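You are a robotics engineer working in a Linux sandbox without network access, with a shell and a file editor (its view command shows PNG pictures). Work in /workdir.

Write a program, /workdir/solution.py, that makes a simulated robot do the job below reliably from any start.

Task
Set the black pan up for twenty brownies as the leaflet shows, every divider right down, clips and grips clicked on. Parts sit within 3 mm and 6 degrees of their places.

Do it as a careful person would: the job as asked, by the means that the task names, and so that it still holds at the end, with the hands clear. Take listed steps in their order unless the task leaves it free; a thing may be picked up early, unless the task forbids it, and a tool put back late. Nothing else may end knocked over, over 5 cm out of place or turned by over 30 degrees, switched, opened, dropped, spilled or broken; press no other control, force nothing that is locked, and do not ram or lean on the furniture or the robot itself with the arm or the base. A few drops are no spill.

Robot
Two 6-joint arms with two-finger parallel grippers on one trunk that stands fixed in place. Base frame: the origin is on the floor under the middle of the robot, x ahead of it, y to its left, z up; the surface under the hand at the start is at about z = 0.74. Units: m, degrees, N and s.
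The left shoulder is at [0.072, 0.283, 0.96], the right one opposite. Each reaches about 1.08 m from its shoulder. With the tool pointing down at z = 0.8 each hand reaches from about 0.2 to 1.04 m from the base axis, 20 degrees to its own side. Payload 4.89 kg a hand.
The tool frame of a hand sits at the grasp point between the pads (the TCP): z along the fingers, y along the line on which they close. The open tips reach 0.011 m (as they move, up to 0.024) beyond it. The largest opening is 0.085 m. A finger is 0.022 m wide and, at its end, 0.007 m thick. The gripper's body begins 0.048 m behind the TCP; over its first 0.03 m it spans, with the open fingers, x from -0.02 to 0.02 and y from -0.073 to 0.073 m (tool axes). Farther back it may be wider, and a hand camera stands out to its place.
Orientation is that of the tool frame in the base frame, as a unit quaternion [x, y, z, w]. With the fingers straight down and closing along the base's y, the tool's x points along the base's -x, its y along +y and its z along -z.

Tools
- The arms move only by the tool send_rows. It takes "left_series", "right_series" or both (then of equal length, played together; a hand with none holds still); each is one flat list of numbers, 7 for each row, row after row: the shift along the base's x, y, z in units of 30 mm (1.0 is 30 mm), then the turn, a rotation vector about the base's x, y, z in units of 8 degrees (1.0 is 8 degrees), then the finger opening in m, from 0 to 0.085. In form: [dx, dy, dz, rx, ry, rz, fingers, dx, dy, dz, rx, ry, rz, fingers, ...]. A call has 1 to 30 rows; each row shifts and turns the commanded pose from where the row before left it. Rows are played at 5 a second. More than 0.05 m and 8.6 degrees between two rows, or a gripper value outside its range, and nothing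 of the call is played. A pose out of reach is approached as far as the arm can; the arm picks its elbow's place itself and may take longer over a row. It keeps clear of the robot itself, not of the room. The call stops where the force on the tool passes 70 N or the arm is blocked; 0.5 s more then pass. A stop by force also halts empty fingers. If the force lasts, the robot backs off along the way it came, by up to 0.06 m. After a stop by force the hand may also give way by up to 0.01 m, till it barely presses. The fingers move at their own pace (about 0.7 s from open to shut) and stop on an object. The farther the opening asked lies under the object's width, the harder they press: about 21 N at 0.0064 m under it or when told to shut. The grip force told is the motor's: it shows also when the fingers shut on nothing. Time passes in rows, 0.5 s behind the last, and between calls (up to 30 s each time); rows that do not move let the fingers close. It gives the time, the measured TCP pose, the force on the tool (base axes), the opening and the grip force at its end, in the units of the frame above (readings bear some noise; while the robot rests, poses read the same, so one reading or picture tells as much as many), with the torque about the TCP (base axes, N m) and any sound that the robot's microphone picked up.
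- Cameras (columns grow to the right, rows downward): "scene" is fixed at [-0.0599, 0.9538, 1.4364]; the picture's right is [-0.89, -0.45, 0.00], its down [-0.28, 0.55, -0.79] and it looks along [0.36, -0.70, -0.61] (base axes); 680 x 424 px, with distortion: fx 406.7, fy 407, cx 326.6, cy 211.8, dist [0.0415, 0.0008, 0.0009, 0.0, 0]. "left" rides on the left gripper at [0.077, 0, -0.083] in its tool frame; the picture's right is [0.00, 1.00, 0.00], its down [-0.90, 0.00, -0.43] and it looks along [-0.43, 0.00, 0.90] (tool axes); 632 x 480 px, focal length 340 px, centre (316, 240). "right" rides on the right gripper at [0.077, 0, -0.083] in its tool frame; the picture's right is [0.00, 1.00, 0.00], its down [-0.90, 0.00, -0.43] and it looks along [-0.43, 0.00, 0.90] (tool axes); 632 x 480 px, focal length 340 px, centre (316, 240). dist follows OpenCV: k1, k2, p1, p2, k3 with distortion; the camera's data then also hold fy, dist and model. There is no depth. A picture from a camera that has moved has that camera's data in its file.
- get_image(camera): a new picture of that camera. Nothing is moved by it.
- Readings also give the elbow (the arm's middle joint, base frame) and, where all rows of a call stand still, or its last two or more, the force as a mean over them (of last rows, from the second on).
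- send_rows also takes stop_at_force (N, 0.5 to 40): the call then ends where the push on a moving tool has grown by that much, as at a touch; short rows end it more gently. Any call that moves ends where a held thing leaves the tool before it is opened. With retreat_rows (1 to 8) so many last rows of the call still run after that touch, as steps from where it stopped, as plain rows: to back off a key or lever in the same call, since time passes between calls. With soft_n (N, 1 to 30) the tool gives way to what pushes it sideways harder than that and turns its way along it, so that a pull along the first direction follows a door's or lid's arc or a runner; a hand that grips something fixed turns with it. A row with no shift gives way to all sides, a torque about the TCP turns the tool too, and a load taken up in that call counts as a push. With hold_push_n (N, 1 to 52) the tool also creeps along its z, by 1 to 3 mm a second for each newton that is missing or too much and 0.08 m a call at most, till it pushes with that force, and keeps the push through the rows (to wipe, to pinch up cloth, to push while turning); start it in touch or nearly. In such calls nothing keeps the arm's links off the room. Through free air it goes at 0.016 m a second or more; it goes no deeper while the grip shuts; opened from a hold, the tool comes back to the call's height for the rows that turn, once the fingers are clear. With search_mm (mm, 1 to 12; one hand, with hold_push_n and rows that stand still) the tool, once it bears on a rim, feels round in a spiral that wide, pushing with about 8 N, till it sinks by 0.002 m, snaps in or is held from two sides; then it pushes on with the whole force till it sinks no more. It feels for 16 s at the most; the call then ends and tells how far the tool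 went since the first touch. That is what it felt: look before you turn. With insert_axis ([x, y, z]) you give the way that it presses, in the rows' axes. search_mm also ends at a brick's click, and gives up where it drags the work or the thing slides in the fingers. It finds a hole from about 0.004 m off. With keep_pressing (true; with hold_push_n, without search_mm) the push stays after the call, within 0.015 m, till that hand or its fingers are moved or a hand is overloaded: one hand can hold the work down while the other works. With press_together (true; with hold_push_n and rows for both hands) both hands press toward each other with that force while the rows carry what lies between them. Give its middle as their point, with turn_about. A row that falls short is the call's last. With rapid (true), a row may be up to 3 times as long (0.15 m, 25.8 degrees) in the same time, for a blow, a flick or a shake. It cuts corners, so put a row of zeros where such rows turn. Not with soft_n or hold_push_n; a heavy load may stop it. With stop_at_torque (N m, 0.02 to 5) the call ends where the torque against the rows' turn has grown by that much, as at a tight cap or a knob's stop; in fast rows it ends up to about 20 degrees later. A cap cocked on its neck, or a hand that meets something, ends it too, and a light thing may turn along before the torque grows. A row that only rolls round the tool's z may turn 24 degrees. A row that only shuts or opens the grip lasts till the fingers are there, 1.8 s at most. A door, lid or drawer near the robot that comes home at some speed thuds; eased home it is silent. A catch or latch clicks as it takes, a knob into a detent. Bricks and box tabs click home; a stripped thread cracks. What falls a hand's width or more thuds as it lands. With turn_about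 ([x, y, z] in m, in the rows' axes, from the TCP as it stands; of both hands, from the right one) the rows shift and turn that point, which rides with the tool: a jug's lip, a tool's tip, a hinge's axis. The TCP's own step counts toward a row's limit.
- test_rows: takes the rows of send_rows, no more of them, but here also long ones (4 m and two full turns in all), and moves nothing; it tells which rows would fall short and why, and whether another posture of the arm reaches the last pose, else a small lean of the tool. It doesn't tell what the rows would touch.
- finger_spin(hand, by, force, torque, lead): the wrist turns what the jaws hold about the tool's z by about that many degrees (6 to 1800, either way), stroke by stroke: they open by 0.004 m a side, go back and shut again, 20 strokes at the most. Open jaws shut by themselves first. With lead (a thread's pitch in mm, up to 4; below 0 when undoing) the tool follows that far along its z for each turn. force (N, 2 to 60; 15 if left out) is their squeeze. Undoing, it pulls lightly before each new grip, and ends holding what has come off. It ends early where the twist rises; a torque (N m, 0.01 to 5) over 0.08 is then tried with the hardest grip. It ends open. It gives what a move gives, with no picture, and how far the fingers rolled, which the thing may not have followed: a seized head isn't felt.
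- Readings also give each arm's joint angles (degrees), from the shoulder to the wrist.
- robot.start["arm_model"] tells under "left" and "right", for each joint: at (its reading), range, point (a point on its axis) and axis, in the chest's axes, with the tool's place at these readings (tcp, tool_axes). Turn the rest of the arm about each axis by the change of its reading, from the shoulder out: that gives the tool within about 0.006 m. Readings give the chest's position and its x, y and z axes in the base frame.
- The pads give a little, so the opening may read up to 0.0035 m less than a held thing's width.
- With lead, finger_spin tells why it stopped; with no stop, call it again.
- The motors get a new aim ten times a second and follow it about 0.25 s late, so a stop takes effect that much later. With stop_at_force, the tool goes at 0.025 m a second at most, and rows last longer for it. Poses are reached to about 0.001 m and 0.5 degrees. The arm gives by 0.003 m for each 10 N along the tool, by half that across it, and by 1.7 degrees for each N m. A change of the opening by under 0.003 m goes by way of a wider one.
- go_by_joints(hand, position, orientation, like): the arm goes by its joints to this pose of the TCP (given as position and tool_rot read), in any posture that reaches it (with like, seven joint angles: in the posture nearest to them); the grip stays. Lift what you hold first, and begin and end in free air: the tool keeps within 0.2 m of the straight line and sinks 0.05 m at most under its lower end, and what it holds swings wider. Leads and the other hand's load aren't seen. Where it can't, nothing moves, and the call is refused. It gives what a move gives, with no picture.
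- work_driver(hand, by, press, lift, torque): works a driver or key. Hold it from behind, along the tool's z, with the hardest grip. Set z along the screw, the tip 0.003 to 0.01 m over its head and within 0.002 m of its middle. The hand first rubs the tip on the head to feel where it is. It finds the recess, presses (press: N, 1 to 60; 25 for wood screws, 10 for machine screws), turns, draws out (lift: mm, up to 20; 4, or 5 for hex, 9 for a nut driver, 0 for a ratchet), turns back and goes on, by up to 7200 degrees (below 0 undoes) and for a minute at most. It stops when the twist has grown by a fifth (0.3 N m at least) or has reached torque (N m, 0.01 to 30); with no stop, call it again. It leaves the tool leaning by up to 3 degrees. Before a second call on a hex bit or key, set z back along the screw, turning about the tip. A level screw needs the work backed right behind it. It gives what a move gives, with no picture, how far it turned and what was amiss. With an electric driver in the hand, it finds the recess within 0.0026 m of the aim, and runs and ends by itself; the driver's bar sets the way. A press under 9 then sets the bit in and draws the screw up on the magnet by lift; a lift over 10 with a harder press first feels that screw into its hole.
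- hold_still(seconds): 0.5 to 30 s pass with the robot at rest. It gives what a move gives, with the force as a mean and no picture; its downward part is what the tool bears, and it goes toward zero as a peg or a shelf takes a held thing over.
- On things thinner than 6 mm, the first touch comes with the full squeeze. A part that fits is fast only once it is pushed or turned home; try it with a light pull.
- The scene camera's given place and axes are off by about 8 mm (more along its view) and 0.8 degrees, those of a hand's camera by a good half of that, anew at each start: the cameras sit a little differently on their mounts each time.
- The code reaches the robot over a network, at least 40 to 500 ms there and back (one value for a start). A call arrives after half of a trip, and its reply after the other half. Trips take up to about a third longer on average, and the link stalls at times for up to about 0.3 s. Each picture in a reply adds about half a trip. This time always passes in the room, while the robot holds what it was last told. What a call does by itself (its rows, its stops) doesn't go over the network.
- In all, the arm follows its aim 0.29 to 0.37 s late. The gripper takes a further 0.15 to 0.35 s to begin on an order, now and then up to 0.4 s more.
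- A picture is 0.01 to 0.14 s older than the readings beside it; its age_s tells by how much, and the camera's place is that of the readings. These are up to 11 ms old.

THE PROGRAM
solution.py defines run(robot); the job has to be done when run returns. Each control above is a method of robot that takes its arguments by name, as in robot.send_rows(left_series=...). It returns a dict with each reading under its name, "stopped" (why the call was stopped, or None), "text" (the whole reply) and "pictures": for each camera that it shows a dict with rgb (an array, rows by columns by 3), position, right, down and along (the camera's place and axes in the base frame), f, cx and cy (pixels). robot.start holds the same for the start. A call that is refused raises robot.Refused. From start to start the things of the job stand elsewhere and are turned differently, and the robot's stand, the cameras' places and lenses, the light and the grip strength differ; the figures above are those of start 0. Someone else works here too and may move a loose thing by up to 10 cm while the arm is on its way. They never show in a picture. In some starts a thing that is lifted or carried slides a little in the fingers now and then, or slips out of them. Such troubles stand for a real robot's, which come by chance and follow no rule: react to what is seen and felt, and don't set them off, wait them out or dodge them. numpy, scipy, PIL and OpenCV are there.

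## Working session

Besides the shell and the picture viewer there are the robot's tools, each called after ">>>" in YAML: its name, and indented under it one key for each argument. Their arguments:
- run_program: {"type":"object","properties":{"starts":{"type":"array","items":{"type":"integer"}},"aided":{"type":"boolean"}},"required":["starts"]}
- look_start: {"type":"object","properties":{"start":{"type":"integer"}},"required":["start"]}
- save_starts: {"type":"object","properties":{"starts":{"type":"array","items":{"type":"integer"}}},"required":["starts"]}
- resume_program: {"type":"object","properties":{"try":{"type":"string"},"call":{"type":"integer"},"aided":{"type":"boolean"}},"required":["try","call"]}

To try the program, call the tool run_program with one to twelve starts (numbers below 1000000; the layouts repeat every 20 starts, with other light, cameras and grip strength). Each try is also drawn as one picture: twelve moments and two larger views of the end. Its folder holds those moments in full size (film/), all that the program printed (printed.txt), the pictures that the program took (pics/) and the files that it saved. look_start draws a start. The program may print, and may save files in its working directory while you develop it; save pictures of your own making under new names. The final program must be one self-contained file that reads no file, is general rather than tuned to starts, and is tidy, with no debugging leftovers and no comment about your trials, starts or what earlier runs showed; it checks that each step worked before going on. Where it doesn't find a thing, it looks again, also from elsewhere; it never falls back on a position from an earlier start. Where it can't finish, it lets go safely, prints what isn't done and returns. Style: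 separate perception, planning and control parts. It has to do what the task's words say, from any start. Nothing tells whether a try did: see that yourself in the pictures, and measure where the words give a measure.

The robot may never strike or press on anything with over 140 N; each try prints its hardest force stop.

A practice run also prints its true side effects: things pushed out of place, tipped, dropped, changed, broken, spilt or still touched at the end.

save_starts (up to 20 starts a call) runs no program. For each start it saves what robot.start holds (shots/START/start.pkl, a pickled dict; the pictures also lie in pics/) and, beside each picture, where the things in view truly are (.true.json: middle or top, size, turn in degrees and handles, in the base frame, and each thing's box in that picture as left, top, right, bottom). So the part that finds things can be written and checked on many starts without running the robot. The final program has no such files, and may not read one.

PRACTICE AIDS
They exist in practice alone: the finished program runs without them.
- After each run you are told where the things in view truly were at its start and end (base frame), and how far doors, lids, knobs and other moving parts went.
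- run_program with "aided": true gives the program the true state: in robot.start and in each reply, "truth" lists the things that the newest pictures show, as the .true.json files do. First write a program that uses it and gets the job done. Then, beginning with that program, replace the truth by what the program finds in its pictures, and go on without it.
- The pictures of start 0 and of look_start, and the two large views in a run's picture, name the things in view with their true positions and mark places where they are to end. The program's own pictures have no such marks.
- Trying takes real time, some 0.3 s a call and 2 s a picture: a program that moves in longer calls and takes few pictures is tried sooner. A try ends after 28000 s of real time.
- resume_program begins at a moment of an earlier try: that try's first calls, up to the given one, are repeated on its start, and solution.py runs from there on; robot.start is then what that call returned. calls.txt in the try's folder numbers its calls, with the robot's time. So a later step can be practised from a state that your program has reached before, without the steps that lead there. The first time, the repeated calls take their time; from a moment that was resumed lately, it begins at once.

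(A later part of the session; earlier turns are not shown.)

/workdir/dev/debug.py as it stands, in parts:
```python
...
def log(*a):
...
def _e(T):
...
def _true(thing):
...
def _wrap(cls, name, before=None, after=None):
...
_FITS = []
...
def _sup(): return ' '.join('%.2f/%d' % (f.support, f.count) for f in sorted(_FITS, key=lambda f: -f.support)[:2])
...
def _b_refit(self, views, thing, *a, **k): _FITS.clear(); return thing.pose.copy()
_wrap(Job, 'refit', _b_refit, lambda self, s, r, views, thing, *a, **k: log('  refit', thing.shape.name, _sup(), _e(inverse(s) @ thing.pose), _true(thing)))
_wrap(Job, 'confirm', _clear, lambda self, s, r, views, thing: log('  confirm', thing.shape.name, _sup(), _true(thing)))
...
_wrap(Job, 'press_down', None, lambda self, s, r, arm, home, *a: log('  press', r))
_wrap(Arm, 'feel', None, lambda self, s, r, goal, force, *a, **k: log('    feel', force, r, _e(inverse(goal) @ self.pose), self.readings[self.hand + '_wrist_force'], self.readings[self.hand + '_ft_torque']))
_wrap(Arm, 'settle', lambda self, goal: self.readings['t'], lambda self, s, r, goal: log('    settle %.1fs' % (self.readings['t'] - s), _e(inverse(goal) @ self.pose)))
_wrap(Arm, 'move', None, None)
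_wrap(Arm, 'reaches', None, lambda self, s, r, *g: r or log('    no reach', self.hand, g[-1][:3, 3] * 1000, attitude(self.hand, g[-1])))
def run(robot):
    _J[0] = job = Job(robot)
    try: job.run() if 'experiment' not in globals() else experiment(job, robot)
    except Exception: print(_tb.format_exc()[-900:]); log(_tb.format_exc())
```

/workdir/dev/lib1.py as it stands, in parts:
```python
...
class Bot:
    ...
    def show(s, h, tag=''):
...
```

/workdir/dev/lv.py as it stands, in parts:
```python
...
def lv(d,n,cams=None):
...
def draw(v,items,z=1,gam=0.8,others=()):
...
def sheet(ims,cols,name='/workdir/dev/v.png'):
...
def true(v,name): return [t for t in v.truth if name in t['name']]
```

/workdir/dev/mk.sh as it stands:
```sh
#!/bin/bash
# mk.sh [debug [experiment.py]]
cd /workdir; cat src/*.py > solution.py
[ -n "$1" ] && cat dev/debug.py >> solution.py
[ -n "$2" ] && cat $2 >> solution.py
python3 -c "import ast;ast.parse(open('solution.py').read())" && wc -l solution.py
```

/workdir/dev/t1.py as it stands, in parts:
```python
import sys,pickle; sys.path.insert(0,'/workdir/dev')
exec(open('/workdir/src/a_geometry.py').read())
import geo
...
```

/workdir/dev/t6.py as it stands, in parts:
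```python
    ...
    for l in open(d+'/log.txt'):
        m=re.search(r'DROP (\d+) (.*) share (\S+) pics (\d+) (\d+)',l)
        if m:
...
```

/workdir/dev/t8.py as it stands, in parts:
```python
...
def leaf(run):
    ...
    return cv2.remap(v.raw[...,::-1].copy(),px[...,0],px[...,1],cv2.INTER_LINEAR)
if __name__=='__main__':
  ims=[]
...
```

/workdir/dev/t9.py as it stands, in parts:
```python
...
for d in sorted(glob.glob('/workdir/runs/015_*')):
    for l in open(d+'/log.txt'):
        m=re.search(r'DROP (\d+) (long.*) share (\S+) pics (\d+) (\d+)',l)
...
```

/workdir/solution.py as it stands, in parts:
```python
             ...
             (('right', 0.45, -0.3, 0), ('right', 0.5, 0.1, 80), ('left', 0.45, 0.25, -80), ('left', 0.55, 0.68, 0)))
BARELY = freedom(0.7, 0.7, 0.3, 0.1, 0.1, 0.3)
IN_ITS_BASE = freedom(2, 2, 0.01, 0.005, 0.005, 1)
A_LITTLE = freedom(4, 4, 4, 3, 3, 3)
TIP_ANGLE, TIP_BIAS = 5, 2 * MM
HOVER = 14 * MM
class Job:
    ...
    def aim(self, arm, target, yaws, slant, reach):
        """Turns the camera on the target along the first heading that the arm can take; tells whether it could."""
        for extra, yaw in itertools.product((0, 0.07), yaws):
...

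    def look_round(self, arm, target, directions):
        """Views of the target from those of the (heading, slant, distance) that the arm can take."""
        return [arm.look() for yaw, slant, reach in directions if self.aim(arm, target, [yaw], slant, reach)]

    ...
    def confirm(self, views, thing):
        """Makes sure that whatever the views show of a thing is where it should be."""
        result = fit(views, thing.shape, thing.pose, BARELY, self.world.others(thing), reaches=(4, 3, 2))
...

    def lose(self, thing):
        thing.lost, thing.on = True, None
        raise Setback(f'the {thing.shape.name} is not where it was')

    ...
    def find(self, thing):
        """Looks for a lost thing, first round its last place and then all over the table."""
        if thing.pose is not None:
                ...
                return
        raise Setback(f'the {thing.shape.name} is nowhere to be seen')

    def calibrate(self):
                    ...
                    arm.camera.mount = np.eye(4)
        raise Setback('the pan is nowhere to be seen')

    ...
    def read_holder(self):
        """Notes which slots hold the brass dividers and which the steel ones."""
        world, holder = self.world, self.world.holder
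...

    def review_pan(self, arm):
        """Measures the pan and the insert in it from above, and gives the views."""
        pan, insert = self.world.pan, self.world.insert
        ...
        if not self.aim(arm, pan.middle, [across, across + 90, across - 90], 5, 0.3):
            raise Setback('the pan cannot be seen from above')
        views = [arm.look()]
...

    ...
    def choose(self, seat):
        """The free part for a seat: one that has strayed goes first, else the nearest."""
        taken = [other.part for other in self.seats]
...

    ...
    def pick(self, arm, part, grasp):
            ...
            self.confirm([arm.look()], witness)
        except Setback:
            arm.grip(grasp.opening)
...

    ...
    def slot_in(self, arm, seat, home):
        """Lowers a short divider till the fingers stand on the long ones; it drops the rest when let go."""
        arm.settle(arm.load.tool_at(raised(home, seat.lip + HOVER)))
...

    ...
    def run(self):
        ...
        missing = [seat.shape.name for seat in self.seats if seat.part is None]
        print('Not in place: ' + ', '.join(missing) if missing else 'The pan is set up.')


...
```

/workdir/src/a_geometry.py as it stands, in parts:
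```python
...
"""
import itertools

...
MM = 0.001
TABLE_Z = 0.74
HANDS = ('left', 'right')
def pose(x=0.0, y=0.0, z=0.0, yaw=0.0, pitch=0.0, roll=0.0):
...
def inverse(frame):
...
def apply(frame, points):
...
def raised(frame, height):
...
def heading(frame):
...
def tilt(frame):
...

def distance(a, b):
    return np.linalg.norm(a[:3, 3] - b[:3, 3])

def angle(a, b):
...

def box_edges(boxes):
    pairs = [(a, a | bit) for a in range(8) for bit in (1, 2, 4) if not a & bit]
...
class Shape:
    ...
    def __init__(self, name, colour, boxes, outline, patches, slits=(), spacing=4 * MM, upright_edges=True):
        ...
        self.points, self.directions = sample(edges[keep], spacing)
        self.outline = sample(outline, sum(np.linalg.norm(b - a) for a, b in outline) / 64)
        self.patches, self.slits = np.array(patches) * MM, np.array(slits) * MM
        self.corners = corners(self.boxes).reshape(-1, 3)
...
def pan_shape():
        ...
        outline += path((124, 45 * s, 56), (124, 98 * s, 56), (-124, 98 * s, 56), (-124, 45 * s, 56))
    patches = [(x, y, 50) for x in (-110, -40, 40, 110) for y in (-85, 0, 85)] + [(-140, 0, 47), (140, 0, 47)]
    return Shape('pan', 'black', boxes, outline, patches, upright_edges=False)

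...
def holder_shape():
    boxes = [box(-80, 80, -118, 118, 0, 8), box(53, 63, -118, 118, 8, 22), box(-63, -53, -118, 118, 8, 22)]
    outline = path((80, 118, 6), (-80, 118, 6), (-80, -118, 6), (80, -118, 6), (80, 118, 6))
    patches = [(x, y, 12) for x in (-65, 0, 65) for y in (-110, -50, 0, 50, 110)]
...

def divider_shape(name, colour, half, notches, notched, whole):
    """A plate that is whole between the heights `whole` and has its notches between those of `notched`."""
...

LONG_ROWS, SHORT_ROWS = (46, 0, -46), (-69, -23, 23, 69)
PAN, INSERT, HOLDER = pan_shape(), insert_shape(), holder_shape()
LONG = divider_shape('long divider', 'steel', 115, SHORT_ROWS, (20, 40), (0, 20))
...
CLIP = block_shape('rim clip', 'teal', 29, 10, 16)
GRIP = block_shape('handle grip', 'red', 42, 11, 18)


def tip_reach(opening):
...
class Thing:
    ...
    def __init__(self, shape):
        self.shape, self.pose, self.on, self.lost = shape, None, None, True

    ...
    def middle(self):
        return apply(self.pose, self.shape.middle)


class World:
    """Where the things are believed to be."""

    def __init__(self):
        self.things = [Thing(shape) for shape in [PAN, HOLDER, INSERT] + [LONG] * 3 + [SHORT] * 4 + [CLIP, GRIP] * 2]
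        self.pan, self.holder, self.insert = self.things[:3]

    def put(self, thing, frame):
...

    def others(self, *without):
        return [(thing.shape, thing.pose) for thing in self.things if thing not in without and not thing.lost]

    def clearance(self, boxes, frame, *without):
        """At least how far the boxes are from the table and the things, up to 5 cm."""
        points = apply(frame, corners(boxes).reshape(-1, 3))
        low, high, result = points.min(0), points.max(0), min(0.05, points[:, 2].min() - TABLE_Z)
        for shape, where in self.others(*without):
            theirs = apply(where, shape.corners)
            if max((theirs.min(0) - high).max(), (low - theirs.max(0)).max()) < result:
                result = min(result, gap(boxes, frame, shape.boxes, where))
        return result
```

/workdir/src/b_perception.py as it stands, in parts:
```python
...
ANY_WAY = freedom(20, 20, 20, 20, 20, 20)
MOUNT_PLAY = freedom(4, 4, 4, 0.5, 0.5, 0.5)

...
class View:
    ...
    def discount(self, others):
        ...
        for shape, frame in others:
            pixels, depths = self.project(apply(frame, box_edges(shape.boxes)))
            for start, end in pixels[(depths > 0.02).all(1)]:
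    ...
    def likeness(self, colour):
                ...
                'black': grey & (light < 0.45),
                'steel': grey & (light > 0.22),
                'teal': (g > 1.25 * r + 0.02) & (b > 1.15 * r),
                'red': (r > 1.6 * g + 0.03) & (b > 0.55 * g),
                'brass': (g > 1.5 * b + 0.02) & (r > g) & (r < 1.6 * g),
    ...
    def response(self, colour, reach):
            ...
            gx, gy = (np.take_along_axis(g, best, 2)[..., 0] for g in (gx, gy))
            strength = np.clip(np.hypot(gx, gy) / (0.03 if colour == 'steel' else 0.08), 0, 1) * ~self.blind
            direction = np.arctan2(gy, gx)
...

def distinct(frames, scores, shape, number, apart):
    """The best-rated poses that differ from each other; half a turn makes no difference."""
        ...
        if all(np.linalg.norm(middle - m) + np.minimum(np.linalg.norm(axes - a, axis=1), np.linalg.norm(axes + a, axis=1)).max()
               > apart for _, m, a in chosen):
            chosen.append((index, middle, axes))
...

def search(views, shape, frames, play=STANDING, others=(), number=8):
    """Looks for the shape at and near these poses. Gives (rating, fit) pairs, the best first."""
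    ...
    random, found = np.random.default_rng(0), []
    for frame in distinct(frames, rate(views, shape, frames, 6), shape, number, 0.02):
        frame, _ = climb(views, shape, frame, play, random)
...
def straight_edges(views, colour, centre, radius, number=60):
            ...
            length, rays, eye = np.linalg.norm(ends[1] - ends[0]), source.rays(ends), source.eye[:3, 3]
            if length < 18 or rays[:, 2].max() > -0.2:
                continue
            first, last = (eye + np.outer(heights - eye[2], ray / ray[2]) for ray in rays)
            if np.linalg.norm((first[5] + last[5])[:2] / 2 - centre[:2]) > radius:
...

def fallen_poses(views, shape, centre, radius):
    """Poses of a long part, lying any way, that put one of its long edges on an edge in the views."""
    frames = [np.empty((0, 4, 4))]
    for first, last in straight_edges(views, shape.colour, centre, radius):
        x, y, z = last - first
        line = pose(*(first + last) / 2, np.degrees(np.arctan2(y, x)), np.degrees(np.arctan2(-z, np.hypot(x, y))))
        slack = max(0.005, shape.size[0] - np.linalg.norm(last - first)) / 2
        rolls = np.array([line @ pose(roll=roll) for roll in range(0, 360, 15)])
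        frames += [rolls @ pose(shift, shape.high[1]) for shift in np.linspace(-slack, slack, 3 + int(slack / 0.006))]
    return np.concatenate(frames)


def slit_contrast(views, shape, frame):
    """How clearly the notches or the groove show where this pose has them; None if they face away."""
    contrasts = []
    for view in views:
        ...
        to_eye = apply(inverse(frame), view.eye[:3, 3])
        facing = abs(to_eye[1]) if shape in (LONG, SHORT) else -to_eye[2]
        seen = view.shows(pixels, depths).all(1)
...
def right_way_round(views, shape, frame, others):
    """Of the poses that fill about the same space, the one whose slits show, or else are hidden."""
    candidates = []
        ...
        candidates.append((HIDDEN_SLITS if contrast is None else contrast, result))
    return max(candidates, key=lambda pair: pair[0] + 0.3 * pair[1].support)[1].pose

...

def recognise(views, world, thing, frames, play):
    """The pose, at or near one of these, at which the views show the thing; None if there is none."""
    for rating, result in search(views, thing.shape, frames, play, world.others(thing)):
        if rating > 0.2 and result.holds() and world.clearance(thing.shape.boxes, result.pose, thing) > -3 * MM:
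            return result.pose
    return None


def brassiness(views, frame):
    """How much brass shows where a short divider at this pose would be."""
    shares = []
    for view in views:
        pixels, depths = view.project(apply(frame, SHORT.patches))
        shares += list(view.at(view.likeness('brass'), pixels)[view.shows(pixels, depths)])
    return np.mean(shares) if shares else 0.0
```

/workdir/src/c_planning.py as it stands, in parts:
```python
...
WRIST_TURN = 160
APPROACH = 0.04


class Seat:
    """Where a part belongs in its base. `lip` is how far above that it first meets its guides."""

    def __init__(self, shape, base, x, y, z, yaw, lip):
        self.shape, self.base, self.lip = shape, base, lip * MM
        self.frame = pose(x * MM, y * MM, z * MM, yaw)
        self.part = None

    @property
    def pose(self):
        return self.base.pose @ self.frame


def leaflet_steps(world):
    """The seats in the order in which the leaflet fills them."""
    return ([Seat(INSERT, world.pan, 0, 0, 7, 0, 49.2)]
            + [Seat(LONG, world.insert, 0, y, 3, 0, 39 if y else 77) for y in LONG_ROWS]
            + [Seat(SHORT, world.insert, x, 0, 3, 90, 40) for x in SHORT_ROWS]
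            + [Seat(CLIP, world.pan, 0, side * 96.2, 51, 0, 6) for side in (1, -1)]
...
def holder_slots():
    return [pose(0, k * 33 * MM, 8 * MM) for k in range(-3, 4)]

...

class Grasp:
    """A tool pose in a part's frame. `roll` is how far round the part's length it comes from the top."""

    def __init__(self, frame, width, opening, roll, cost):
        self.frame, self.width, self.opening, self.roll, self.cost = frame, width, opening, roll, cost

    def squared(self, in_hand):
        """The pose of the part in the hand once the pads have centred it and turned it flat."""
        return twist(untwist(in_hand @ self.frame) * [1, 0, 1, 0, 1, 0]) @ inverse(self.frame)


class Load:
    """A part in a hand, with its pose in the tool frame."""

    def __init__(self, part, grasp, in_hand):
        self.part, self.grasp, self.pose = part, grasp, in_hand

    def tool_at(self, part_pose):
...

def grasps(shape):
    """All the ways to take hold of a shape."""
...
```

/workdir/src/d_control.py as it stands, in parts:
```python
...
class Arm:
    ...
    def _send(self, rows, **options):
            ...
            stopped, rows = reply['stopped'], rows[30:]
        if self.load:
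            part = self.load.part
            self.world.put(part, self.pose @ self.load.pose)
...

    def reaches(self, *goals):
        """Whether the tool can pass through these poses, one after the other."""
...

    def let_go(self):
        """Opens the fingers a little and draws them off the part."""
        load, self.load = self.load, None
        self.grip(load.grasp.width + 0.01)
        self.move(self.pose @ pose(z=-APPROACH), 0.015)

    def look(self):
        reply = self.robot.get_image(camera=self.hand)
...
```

View /workdir/dev/v.png

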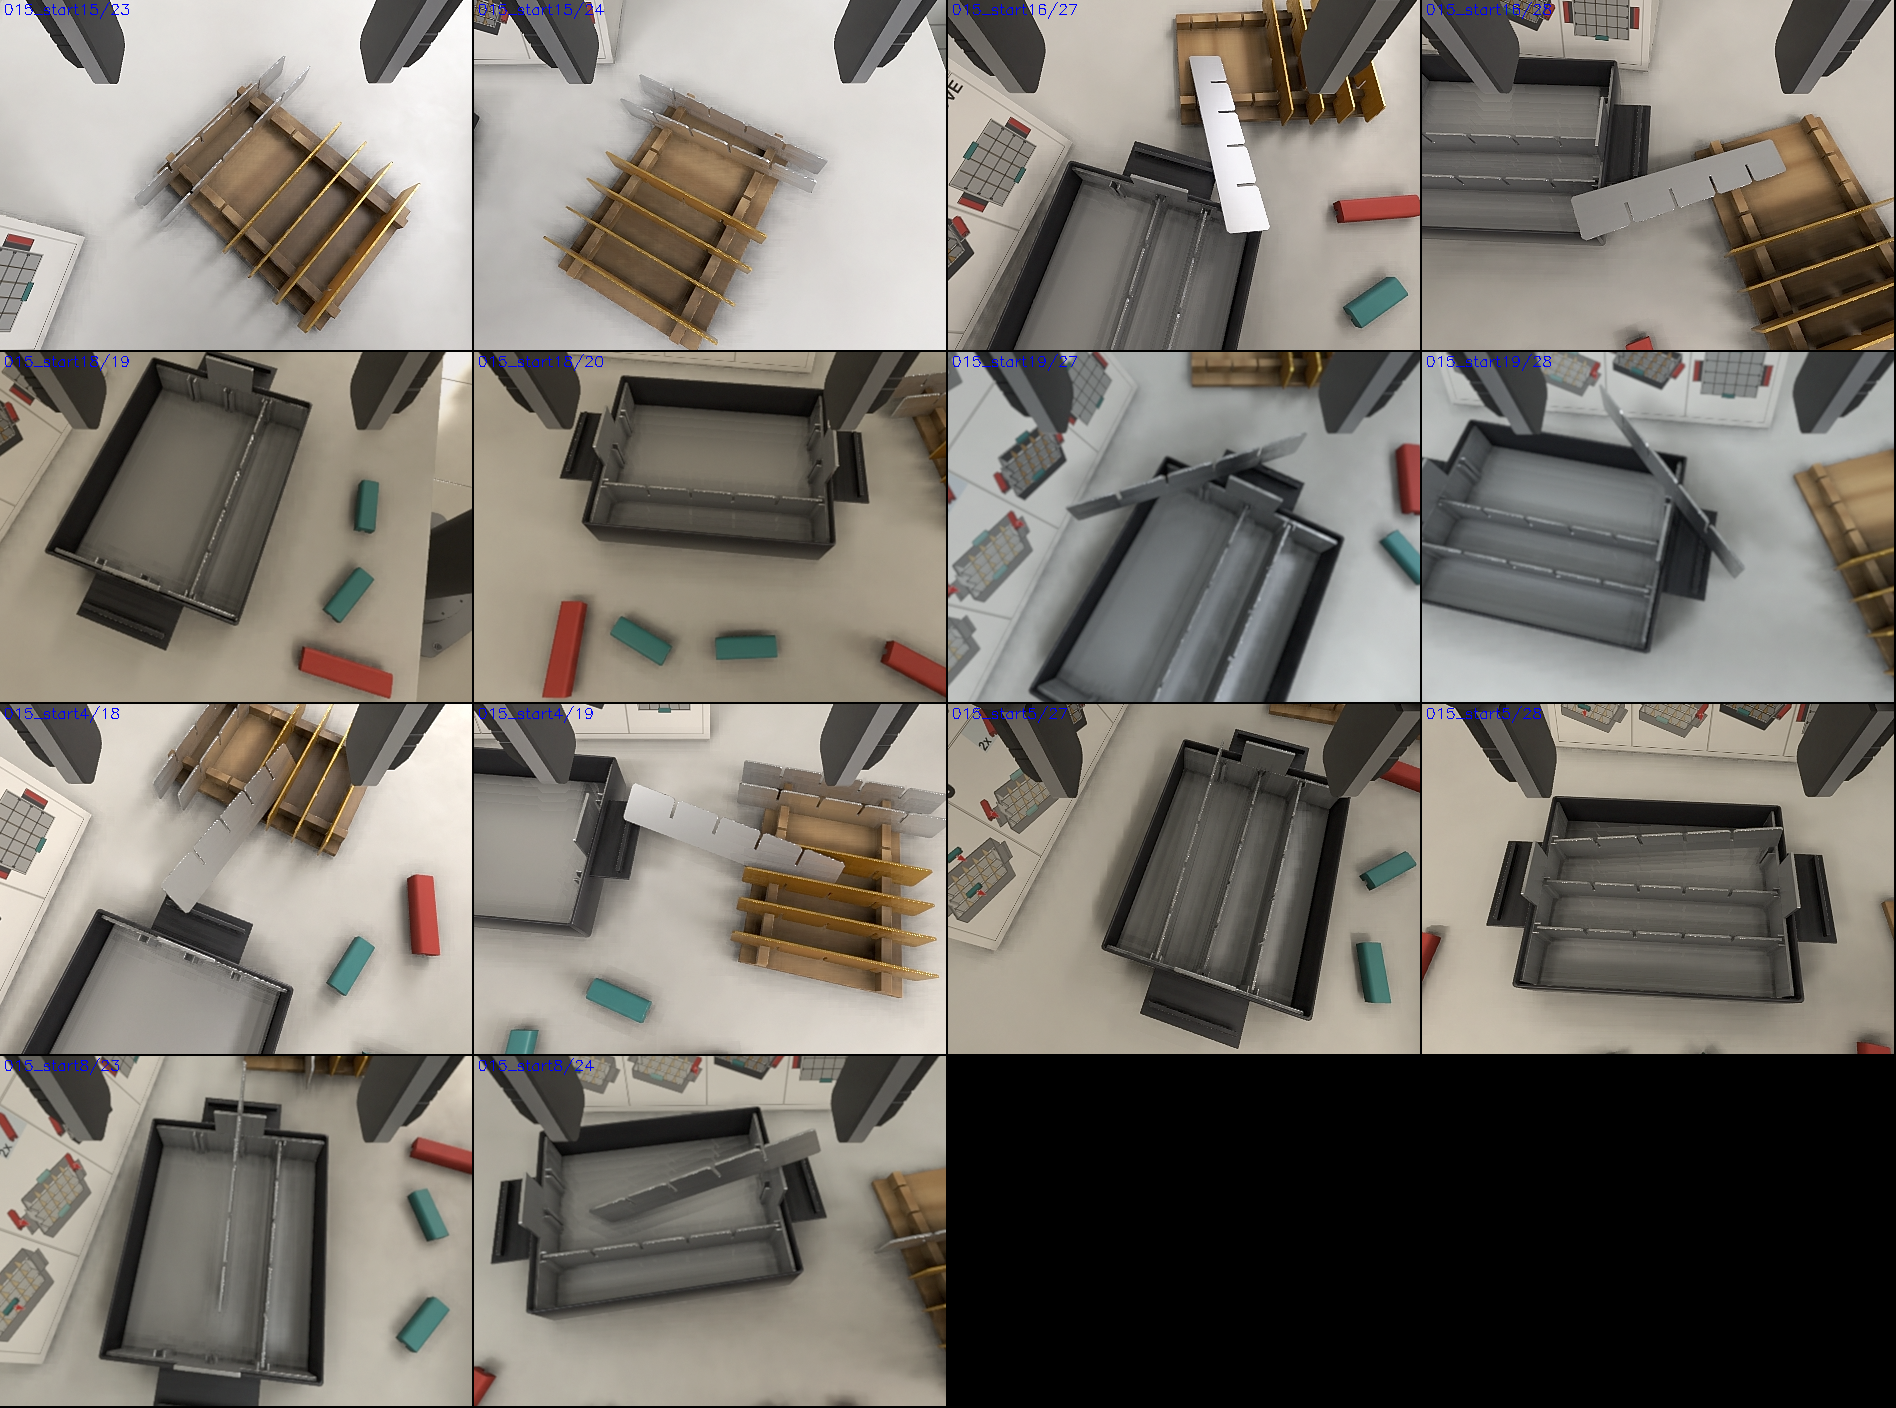

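```bash
cd /workdir && cp -r src dev/src_v1 && python3 - <<'E'
import re
def sub(f,a,b,n=1):
    s=open(f).read(); assert s.count(a)>=1,(f,a); open(f,'w').write(s.replace(a,b,n))
g='src/a_geometry.py'; p='src/b_perception.py'
sub(g,"""        self.outline = sample(outline, sum(np.linalg.norm(b - a) for a, b in outline) / 64)
""","""        self.lines = np.concatenate([edges, outline])
        self.outline = sample(outline, sum(np.linalg.norm(b - a) for a, b in outline) / 64)
""")
sub(g,'''def divider_shape(''','''def leaflet_shape():
    """The leaning board as a flight of steps; it is known by its lower row of panels and their drawings."""
    def on_board(across, up):
        return across, -96.5 + up * np.sin(np.radians(27)), up * np.cos(np.radians(27))

    boxes = [box(-210, 210, on_board(0, up)[1], 96.5, on_board(0, up)[2], on_board(0, up + 33)[2]) for up in range(0, 297, 33)]
    lines = [[(-201, up), (201, up)] for up in (11, 146)] + [[(x, 11), (x, 146)] for x in np.linspace(-201, 201, 5)]
    lines.append([(113, 38), (185, 38), (185, 96), (113, 96), (113, 38)])
    outline = [segment for line in lines for segment in path(*(on_board(*point) for point in line))]
    patches = [on_board(x + dx, up + dz) for x, up in ((-152, 60), (-53, 60), (48, 76), (149, 67))
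               for dx, dz in ((-28, 0), (28, 0), (0, 16), (0, -16))]
    return Shape('leaflet', 'ink', boxes, outline, patches, spacing=50 * MM)


def divider_shape(''')
sub(g,"PAN, INSERT, HOLDER = pan_shape(), insert_shape(), holder_shape()","PAN, INSERT, HOLDER, LEAFLET = pan_shape(), insert_shape(), holder_shape(), leaflet_shape()")
sub(g,"""        self.things = [Thing(shape) for shape in [PAN, HOLDER, INSERT] + [LONG] * 3 + [SHORT] * 4 + [CLIP, GRIP] * 2]
        self.pan, self.holder, self.insert = self.things[:3]
""","""        shapes = [PAN, HOLDER, INSERT] + [LONG] * 3 + [SHORT] * 4 + [CLIP, GRIP] * 2 + [LEAFLET]
        self.things = [Thing(shape) for shape in shapes]
        self.pan, self.holder, self.insert, *_, self.leaflet = self.things
""")
sub(p,"self.project(apply(frame, box_edges(shape.boxes)))","self.project(apply(frame, shape.lines))")
sub(p,"""                'steel': grey & (light > 0.22),
""","""                'steel': grey & (light > 0.22),
                'ink': light < 0.8 * cv2.dilate(light, np.ones((41, 41), np.uint8)),
""")
sub(p,"(0.03 if colour == 'steel' else 0.08)","(0.03 if colour in ('steel', 'ink') else 0.08)")
sub(p,'''def brassiness(''','''def leaflet_pose(views):
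    """Where the leaflet stands, facing the robot; None if it doesn't show."""
    frames = np.array([pose(x, y, TABLE_Z, yaw) for x, y, yaw in itertools.product(
        np.arange(0.55, 1.05, 0.015), np.arange(-0.25, 0.55, 0.015), np.arange(-114, -65, 6))])
    random = np.random.default_rng(0)
    found = [climb(views, LEAFLET, frame, STANDING, random)
             for frame in distinct(frames, rate(views, LEAFLET, frames, 6), LEAFLET, 4, 0.04)]
    frame, rating = max(found, key=lambda pair: pair[1])
    return frame if rating > 0.25 else None


def brassiness(''')
E
cat > dev/t10.py <<'E'
import sys; __name__='x'
exec(open('/workdir/dev/t8.py').read())
from multiprocessing import Pool
cv2.setNumThreads(1)
for d in sorted(glob.glob('/workdir/runs/015_*')+glob.glob('/workdir/runs/014_*')):
    cams={}; V=[lv(d,n,cams) for n in range(10,0,-1)]; t=leaf(d); t0=time.time()
    V=[V[k] for k in (0,2,4,6,8)]
    frames = np.array([pose(x, y, TABLE_Z, yaw) for x, y, yaw in itertools.product(np.arange(0.55, 1.05, 0.015), np.arange(-0.25, 0.55, 0.015), np.arange(-114, -65, 6))])
    random = np.random.default_rng(0)
    F=sorted([climb(V, LEAFLET, frame, STANDING, random) for frame in distinct(frames, rate(V, LEAFLET, frames, 6), LEAFLET, 4, 0.04)],key=lambda p:-p[1])
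    print(d[-8:],'%.1fs'%(time.time()-t0),[('%.2f'%r,((T[:2,3]-t['centre'][:2])*1000).round().tolist(),round(heading(T)-t['yaw'])) for T,r in F])
E
python3 dev/t10.py
```

```text
4_start0 6.2s [('0.76', [-4.0, 2.0], 1), ('0.71', [-5.0, -1.0], -2), ('0.56', [-6.0, -98.0], 0), ('0.36', [52.0, 257.0], -21)]
4_start5 6.4s [('0.67', [-4.0, -3.0], -1), ('0.65', [-7.0, -1.0], 0), ('0.41', [38.0, 172.0], -15), ('0.37', [50.0, 160.0], -20)]
_start15 6.2s [('0.83', [-3.0, -3.0], 0), ('0.82', [-3.0, -3.0], 1), ('0.56', [2.0, -102.0], 0), ('0.54', [2.0, -204.0], -1)]
_start16 6.0s [('0.69', [-4.0, -2.0], 1), ('0.68', [-4.0, -2.0], 1), ('0.47', [-12.0, -104.0], 0), ('0.39', [58.0, 183.0], -18)]
_start17 6.6s [('0.72', [-4.0, -3.0], 1), ('0.65', [-1.0, -7.0], -2), ('0.46', [-12.0, -106.0], -1), ('0.39', [52.0, 175.0], -20)]
_start18 7.2s [('0.70', [-5.0, 3.0], 2), ('0.70', [-3.0, 3.0], 1), ('0.43', [-130.0, -477.0], 29), ('0.38', [45.0, 177.0], -12)]
_start19 6.7s [('0.73', [-1.0, -3.0], 0), ('0.71', [2.0, -4.0], -1), ('0.53', [-9.0, -105.0], -2), ('0.42', [-24.0, -206.0], -5)]
5_start4 6.4s [('0.76', [-8.0, 1.0], 0), ('0.74', [-5.0, 3.0], 1), ('0.54', [-10.0, 102.0], 0), ('0.43', [-17.0, 205.0], 3)]
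5_start5 7.5s [('0.70', [-6.0, -4.0], 0), ('0.70', [-4.0, -6.0], -1), ('0.57', [-12.0, -105.0], -2), ('0.48', [0.0, 102.0], 4)]
5_start8 5.6s [('0.76', [-2.0, -1.0], 0), ('0.76', [-1.0, -1.0], 1), ('0.60', [-8.0, 101.0], 2), ('0.55', [-4.0, 198.0], -2)]
```

```bash
cd /workdir && python3 - <<'E'
def sub(f,a,b,n=1):
    s=open(f).read(); assert s.count(a)>=1,(f,a); open(f,'w').write(s.replace(a,b,n))
g='src/a_geometry.py'; p='src/b_perception.py'
sub(p,"return frame if rating > 0.25 else None","return frame if rating > 0.45 else None")
sub(p,'''def distinct(frames, scores, shape, number, apart):''','''def distinct(frames, scores, shape, number, apart, allowed=None):''')
sub(p,'''               > apart for _, m, a in chosen):''','''               > apart for _, m, a in chosen) and (allowed is None or allowed(frames[index])):''')
sub(p,"others=(), number=8):","others=(), number=8, allowed=None):")
sub(p,"shape, number, 0.02):","shape, number, 0.02, allowed):")
sub(p,'''            if length < 18 or rays[:, 2].max() > -0.2:
                continue
''','''            known = source.at(source.familiar, ends[0] * (1 - shares) + ends[1] * shares, orientation(ends[1] - ends[0]))
            if length < 18 or rays[:, 2].max() > -0.2 or known.mean() > 0.7:
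                continue
''')
E
cat > dev/t7.py <<'E'
__name__='x'
exec(open('/workdir/dev/t8.py').read())
__name__='__main__'
import re
from multiprocessing import Pool
cv2.setNumThreads(1)
cases=[]
for d in sorted(glob.glob('/workdir/runs/015_*')):
    for l in open(d+'/log.txt'):
        m=re.search(r'DROP (\d+) (.*) share (\S+) pics (\d+) (\d+)',l)
        if m: cases.append((d,int(m[1]),range(int(m[4]),int(m[5])+1)))
def work(case):
    d,i,ns=case; cams={}; V=[lv(d,n,cams) for n in ns]; w=V[0].world; t=w.things[i]; S=t.shape; t0=time.time()
    L=leaf(d); w.put(w.leaflet,pose(*L['centre'][:2],0.74,L['yaw'])); oth=w.others(t)
    for v in V: v.discount(oth)
    fr=fallen_poses(V,S,t.middle,0.17); t1=time.time()
    fr=fr[np.linalg.norm((fr[:,:3,:3]@S.middle+fr[:,:3,3]-t.middle)[:,:2],axis=1)<0.14]
    cl=lambda T:w.clearance(S.boxes,T,t)*1000
    F=search(V,S,fr,ANY_WAY,oth,number=10,allowed=lambda T:abs(cl(T))<7)
    near=lambda T:min([x for v in V for x in true(v,S.name)],key=lambda x:np.linalg.norm(x['centre']-apply(T,S.middle)))
    err=lambda T:np.linalg.norm(near(T)['centre']-apply(T,S.middle))*1000
    txt='%s %s %d %.0f+%.0fs '%(d[-2:],S.name[:6],len(fr),t1-t0,time.time()-t1)+' '.join('%.2f/%.2f/%d/c%.0f/e%.0f'%(a,f.support,f.count,cl(f.pose),err(f.pose)) for a,f in F[:5])
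    G=[f for a,f in F if abs(cl(f.pose))<4]
    if not G: return txt,V[0].raw[:260,:320]*0
    T=right_way_round(V,S,G[0].pose,oth); c=apply(T,S.middle)
    tr=near(T)
    txt+=' | err %s tilt %.0f/%s sl %s'%(((c-tr['centre'])*1000).round(),tilt(T),tr['tilt'],[None if x is None else round(float(x),2) for x in [slit_contrast(V,S,T@pose(*S.middle,roll=r)@pose(*-S.middle)) for r in ((0,180) if S in (LONG,SHORT) else (0,90,180,270))]])
    v=V[1]; im=draw(v,[(S,T)],others=oth); p=(v.size-1-v.project(c)[0]).astype(int)
    im=cv2.copyMakeBorder(im,200,200,200,200,0)[p[1]+70:p[1]+330,p[0]+40:p[0]+360].copy(); cv2.putText(im,txt[:10],(3,14),0,0.5,(255,0,0),1)
    return txt,im
if len(sys.argv)>1: cases=[cases[int(k)] for k in sys.argv[1:]]
with Pool(2) as P: R=P.map(work,cases,1)
for k,(t,_) in enumerate(R): print(k,t)
sheet([i for _,i in R],4)
E
python3 dev/t7.py 0 4 8 12 16 17 18
```

```text
0 15 long d 21873 2+12s 0.54/0.92/670/c-11/e1 0.53/0.78/667/c-7/e6 0.48/0.78/595/c-6/e22 0.50/0.68/557/c3/e17 0.47/0.70/618/c-5/e27 | err [-2. -2. 16.] tilt 173/8 sl [0.09, 0.01]
1 16 long d 16524 2+11s 0.82/0.99/869/c0/e1 0.82/0.99/869/c0/e1 0.82/0.89/869/c-0/e1 0.82/0.89/869/c-0/e1 0.82/0.89/869/c-0/e1 | err [0. 0. 1.] tilt 99/98 sl [1.03, 0.0]
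2 18 long d 19078 2+12s 0.76/0.89/439/c-5/e5 0.75/0.88/467/c-7/e5 0.72/0.87/455/c-6/e4 0.69/0.88/588/c-1/e4 0.71/0.81/521/c-1/e4 | err [4. 1. 2.] tilt 9/0 sl [None, 0.1]
3 19 long d 18027 3+11s 0.55/0.92/300/c-7/e149 0.61/0.82/644/c2/e1 0.50/0.92/300/c-7/e146 0.46/0.91/331/c-7/e137 0.46/0.89/422/c-5/e133 | err [-0. -1.  1.] tilt 0/0 sl [0.43, 0.02]
4 t4 long d 11209 2+12s 0.48/0.95/724/c-1/e1 0.48/0.83/733/c-1/e1 0.49/0.79/814/c-4/e46 0.49/0.79/815/c-4/e46 0.49/0.79/814/c-4/e46 | err [ 0. -0.  1.] tilt 46/47 sl [0.72, 0.01]
5 t5 long d 20744 2+11s 0.78/0.93/506/c-0/e0 0.78/0.92/495/c-0/e0 0.78/0.85/487/c-6/e5 0.76/0.86/695/c-0/e1 0.77/0.83/605/c-5/e2 | err [ 0. -0.  0.] tilt 11/11 sl [0.28, 0.01]
6 t8 long d 20458 2+12s 0.75/0.93/541/c-0/e2 0.75/0.93/541/c-0/e2 0.77/0.89/612/c-7/e7 0.76/0.89/530/c-4/e2 0.76/0.88/530/c-4/e2 | err [-2. -0. -0.] tilt 24/24 sl [0.3, 0.0]
```

```bash
cd /workdir && python3 - <<'E'
def sub(f,a,b,n=1):
    s=open(f).read(); assert s.count(a)>=1,(f,a); open(f,'w').write(s.replace(a,b,n))
def cut(f,a,b,new):
    s=open(f).read(); i=s.index(a); j=s.index(b,i) if b else len(s); open(f,'w').write(s[:i]+new+s[j:])
g='src/a_geometry.py'; p='src/b_perception.py'; c='src/c_planning.py'; d='src/d_control.py'
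# geometry
sub(g,'''def distance(a, b):''','''def standing(frame):
    return tilt(frame) < 0.5 and abs(frame[2, 3] - TABLE_Z) < 0.5 * MM


def distance(a, b):''')
sub(g,"""    patches = [(x, y, 50) for x in (-110, -40, 40, 110) for y in (-85, 0, 85)] + [(-140, 0, 47), (140, 0, 47)]
""","""    patches = [(x, y, 45) for x in (-110, -50, 50, 110) for y in (-92, 92)]
    patches += [(x, y, 47) for x in (-145, -132, 132, 145) for y in (-25, 25)]
""")
sub(g,"""    boxes = [box(-80, 80, -118, 118, 0, 8), box(53, 63, -118, 118, 8, 22), box(-63, -53, -118, 118, 8, 22)]
""","""    cuts = [-118] + [y + side for y in HOLDER_ROWS for side in (-2, 2)] + [118]
    boxes = [box(-80, 80, -118, 118, 0, 8)]
    boxes += [box(53 * s, 63 * s, a, b, 8, 22) for s in (1, -1) for a, b in zip(cuts[::2], cuts[1::2])]
""")
sub(g,"LONG_ROWS, SHORT_ROWS = (46, 0, -46), (-69, -23, 23, 69)","LONG_ROWS, SHORT_ROWS, HOLDER_ROWS = (46, 0, -46), (-69, -23, 23, 69), range(-99, 100, 33)")
sub(g,"""GRIP = block_shape('handle grip', 'red', 42, 11, 18)
""","""GRIP = block_shape('handle grip', 'red', 42, 11, 18)
DIVIDERS, BLOCKS = (LONG, SHORT), (CLIP, GRIP)
""")
sub(g,'''        return apply(self.pose, self.shape.middle)
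''','''        return apply(self.pose, self.shape.middle)

    @property
    def known(self):
        return not self.lost and (self.on is None or self.on.known)
''')
cut(g,"    def others(self",None,'''    def others(self, *without):
        return [(thing.shape, thing.pose) for thing in self.things if thing not in without and thing.known]

    def room(self, boxes, frame, *without):
        """At least how far the boxes are from the things, up to 5 cm."""
        points = apply(frame, corners(boxes).reshape(-1, 3))
        low, high, result = points.min(0), points.max(0), 0.05
        for shape, where in self.others(*without):
            theirs = apply(where, shape.corners)
            if max((theirs.min(0) - high).max(), (low - theirs.max(0)).max()) < result:
                result = min(result, gap(boxes, frame, shape.boxes, where))
        return result

    def clearance(self, boxes, frame, *without):
        """Like `room`, but the table counts too."""
        return min(self.room(boxes, frame, *without), lowest(boxes, frame) - TABLE_Z)
''')
sub(g,'''def box_edges(''','''def lowest(boxes, frame):
    return apply(frame, corners(boxes))[..., 2].min()


def box_edges(''')
# perception
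s=open(p).read().replace("shape in (LONG, SHORT)","shape in DIVIDERS"); open(p,'w').write(s)
cut(p,"def fallen_poses(","def slit_contrast",'''def fallen_poses(views, shape, centre, radius):
    """Poses of a part, lying any way round a place, that put one of its long edges on an edge in the views."""
    frames = [np.empty((0, 4, 4))]
    for ends in straight_edges(views, shape.colour, centre, radius + shape.size[0] / 4):
        for first, last in (ends, ends[::-1]) if shape is INSERT else (ends,):
            x, y, z = last - first
            line = pose(*(first + last) / 2, np.degrees(np.arctan2(y, x)), np.degrees(np.arctan2(-z, np.hypot(x, y))))
            slack = max(0.005, shape.size[0] - np.linalg.norm(last - first)) / 2
            rolls = np.array([line @ pose(roll=roll) for roll in (range(-40, 41, 4) if shape is INSERT else range(0, 360, 15))])
            frames += [rolls @ pose(shift, shape.high[1]) for shift in np.linspace(-slack, slack, 3 + int(slack / 0.006))]
    frames = np.concatenate(frames)
    return frames[np.linalg.norm(frames[:, :2, 3] - centre[:2], axis=1) < radius]


''')
sub(p,"return max(candidates, key=lambda pair: pair[0] + 0.3 * pair[1].support)[1].pose","return max(candidates, key=lambda pair: pair[0] + 0.3 * pair[1].support)[1]")
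sub(p,'''"""Of the poses that fill about the same space, the one whose slits show, or else are hidden."""''','''"""Of the fits that fill about the same space, the one whose slits show, or else are hidden."""''')
cut(p,"def recognise(","def leaflet_pose",'''def recognise(views, world, thing, frames, play):
    """The fit, at or near one of these poses, at which the thing shows and can rest; None if there is none."""
    def rests(frame, slack=4 * MM):
        return -4 * MM - slack < world.clearance(thing.shape.boxes, frame, thing) < 5 * MM + slack

    for rating, result in search(views, thing.shape, frames, play, world.others(thing), 10, rests):
        if rating > 0.2 and result.holds() and rests(result.pose, 0):
            return result
    return None


def standing_pose(views, world, thing, centre, radius):
    """The pose of a thing that stands on the table round a place; None if it doesn't show."""
    result = recognise(views, world, thing, standing_poses(views, thing.shape, centre, radius), STANDING)
    return result and result.pose


def any_pose(views, world, thing, centre, radius, likely=()):
    """The pose of a part that lies any way round a place; None if it doesn't show.

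    One of the `likely` poses, or standing on the table, is preferred where it fits about as well.
    """
    shape, others = thing.shape, world.others(thing)
    for view in views:
        view.discount(others)
    frames = np.concatenate([poses(views, shape, centre, radius) for poses in (fallen_poses, standing_poses)])
    result = recognise(views, world, thing, frames, ANY_WAY)
    if result is None:
        return None
    if shape is not INSERT:
        result = right_way_round(views, shape, result.pose, others)
    upright = pose(*result.pose[:2, 3], TABLE_Z, heading(result.pose))
    for frame, play in [(frame, BARELY) for frame in likely] + [(upright, STANDING)]:
        frame = nearest_turn(frame, result.pose)
        if distance(frame, result.pose) < 0.012 and angle(frame, result.pose) < 15:
            simple = fit(views, shape, frame, play, others, reaches=(3, 2, 2))
            if simple.support > result.support - 0.1:
                return simple.pose if play is STANDING else frame
    return result.pose


''')
sub(p,"MOUNT_PLAY =","BARELY = freedom(0.7, 0.7, 0.3, 0.1, 0.1, 0.3)\nIN_ITS_BASE = freedom(2, 2, 0.01, 0.005, 0.005, 1)\nIN_THE_FINGERS = freedom(8, 0.7, 8, 1, 6, 0.5)\nMOUNT_PLAY =")
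# planning
sub(c,"APPROACH = 0.04\n","APPROACH = 0.04\nMEETING_PLACE = (0.44, 0.0, 1.0)\n")
sub(c,"return [pose(0, k * 33 * MM, 8 * MM) for k in range(-3, 4)]","return [pose(0, y * MM, 8 * MM) for y in HOLDER_ROWS]")
cut(c,"class Grasp:","    def squared",'''class Grasp:
    """A tool pose in a part's frame. `roll` is how far round the part's length it comes from the top.

    With a `fit_for_work` grasp the part can be set down upright. `grope` is how far the fingertips
    feel on for what a flat part lies on.
    """

    def __init__(self, frame, width, opening, roll, cost, grope):
        self.frame, self.width, self.opening, self.roll, self.cost, self.grope = frame, width, opening, roll, cost, grope
        self.fit_for_work = roll == 0 and lowest(gripper_boxes(width), frame) > MM

''')
cut(c,"def grasps(shape)",None,'''@functools.lru_cache(maxsize=None)
def grasps(shape):
    """All the ways to take hold of a shape."""
    if shape is INSERT:
        sites = [(pose(side * 117.5 * MM, 0, shape.size[2], yaw=90), 3 * MM, 38 * MM, 0, 0) for side in (1, -1)]
    else:
        sites = []
        for roll, share in itertools.product((0, 90, 180, 270), (0, 0.2, -0.2, 0.3, -0.3, 0.4, -0.4)):
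            width, height = shape.size[[2, 1] if roll % 180 else [1, 2]]
            top = pose(*shape.middle) @ pose(roll=roll) @ pose(share * shape.size[0], 0, height / 2)
            sites.append((top, width, height, roll, 12 * abs(share)))
    deepest = {INSERT: 25 * MM, SHORT: 17.5 * MM}.get(shape, 20 * MM)
    leans = (0, 15, -15, 30, -30) + ((60, -60) if shape in BLOCKS else ())
    result = []
    for (top, width, height, roll, cost), lean, flip, (spare, tight) in itertools.product(
            sites, leans, (0, 180), ((18 * MM, 0), (7 * MM, 2))):
        flat = height < 5 * MM
        depth = height if flat else min(deepest, height - 3 * MM - 11 * MM * abs(np.sin(np.radians(lean))))
        if not (flat and lean):
            frame = top @ pose(z=-depth, yaw=flip, pitch=lean) @ FINGERS_DOWN @ pose(z=-tip_reach(width))
            result.append(Grasp(frame, width, width + spare, roll, cost + tight + abs(lean) / 60, 3.5 * MM * flat))
    return result


def fingers_fit(world, part, tool, grasp, opening):
    """Whether the hand has room at the tool pose and on its way there."""
    return all(world.clearance(gripper_boxes(width), tool @ pose(z=-back - grasp.grope), part) > -0.5 * MM
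               for width, back in ((grasp.width, 0), (opening, 0), (opening, APPROACH / 2), (opening, APPROACH)))


def cheapest_first(choices):
    """Sorts (cost, ...) tuples, leaving out the impossible ones."""
    return sorted((choice for choice in choices if np.isfinite(choice[0])), key=lambda choice: choice[0])


def pick_choices(world, part):
    """(cost, hand, grasp) for each way in which the part can be taken where it lies."""
    choices = []
    for grasp in grasps(part.shape):
        tool = part.pose @ grasp.frame
        if tool[2, 2] < -0.45 and fingers_fit(world, part, tool, grasp, grasp.opening):
            choices += [(grasp.cost + strain(hand, tool), hand, grasp) for hand in HANDS]
    return cheapest_first(choices)


def seat_choices(world, hand, load, tool, seat):
    """(cost, turn) for each way round in which a part, so held, can go into its seat."""
    choices, opening = [], load.grasp.width + RELEASE
    for turn in (np.eye(4), HALF_TURN):
        there = load.tool_at(seat.pose @ turn)
        if fingers_fit(world, load.part, raised(there, seat.drop), load.grasp, opening):
            choices.append((strain(hand, there) + angle(tool, there) / 180, turn))
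    return cheapest_first(choices)


def rest_choices(world, hand, load, tool):
    """(cost, pose) for the free places on the table where a held part can be put down."""
    shape, choices = load.part.shape, []
    for x, y, yaw in itertools.product(np.arange(0.32, 0.65, 0.04), np.arange(-0.36, 0.7, 0.04), range(0, 360, 45)):
        frame = pose(x, y, 0, yaw, roll=-load.grasp.roll)
        frame = raised(frame, TABLE_Z - lowest(shape.boxes, frame))
        choices.append((strain(hand, load.tool_at(frame)) + 8 * distance(tool, load.tool_at(frame)), frame))
    return ((cost, frame) for cost, frame in cheapest_first(choices)
            if world.room(shape.boxes, frame, load.part) > 0.035
            and world.room(gripper_boxes(load.grasp.opening), load.tool_at(frame), load.part) > 0.01)


def handover_choices(hand, other_hand, shape, grasp):
    """(cost, pose of the part, grasp) with which the other hand can take a part over, fit for work."""
    choices = []
    for second in grasps(shape):
        if not second.fit_for_work or second.opening < second.width + 0.01:
            continue
        apart = min(gap(gripper_boxes(grasp.opening), grasp.frame @ pose(z=-ours),
                        gripper_boxes(second.opening), second.frame @ pose(z=-theirs))
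                    for ours, theirs in ((0, 0), (APPROACH, 0), (0, APPROACH)))
        leftward = (apply(grasp.frame, [0, 0, -0.2]) - apply(second.frame, [0, 0, -0.2])) * SIDE[hand]
        forward = np.cross(leftward, -grasp.frame[:3, 2] - second.frame[:3, 2])
        if apart > HANDS_APART and np.linalg.norm(forward) > 0.05:
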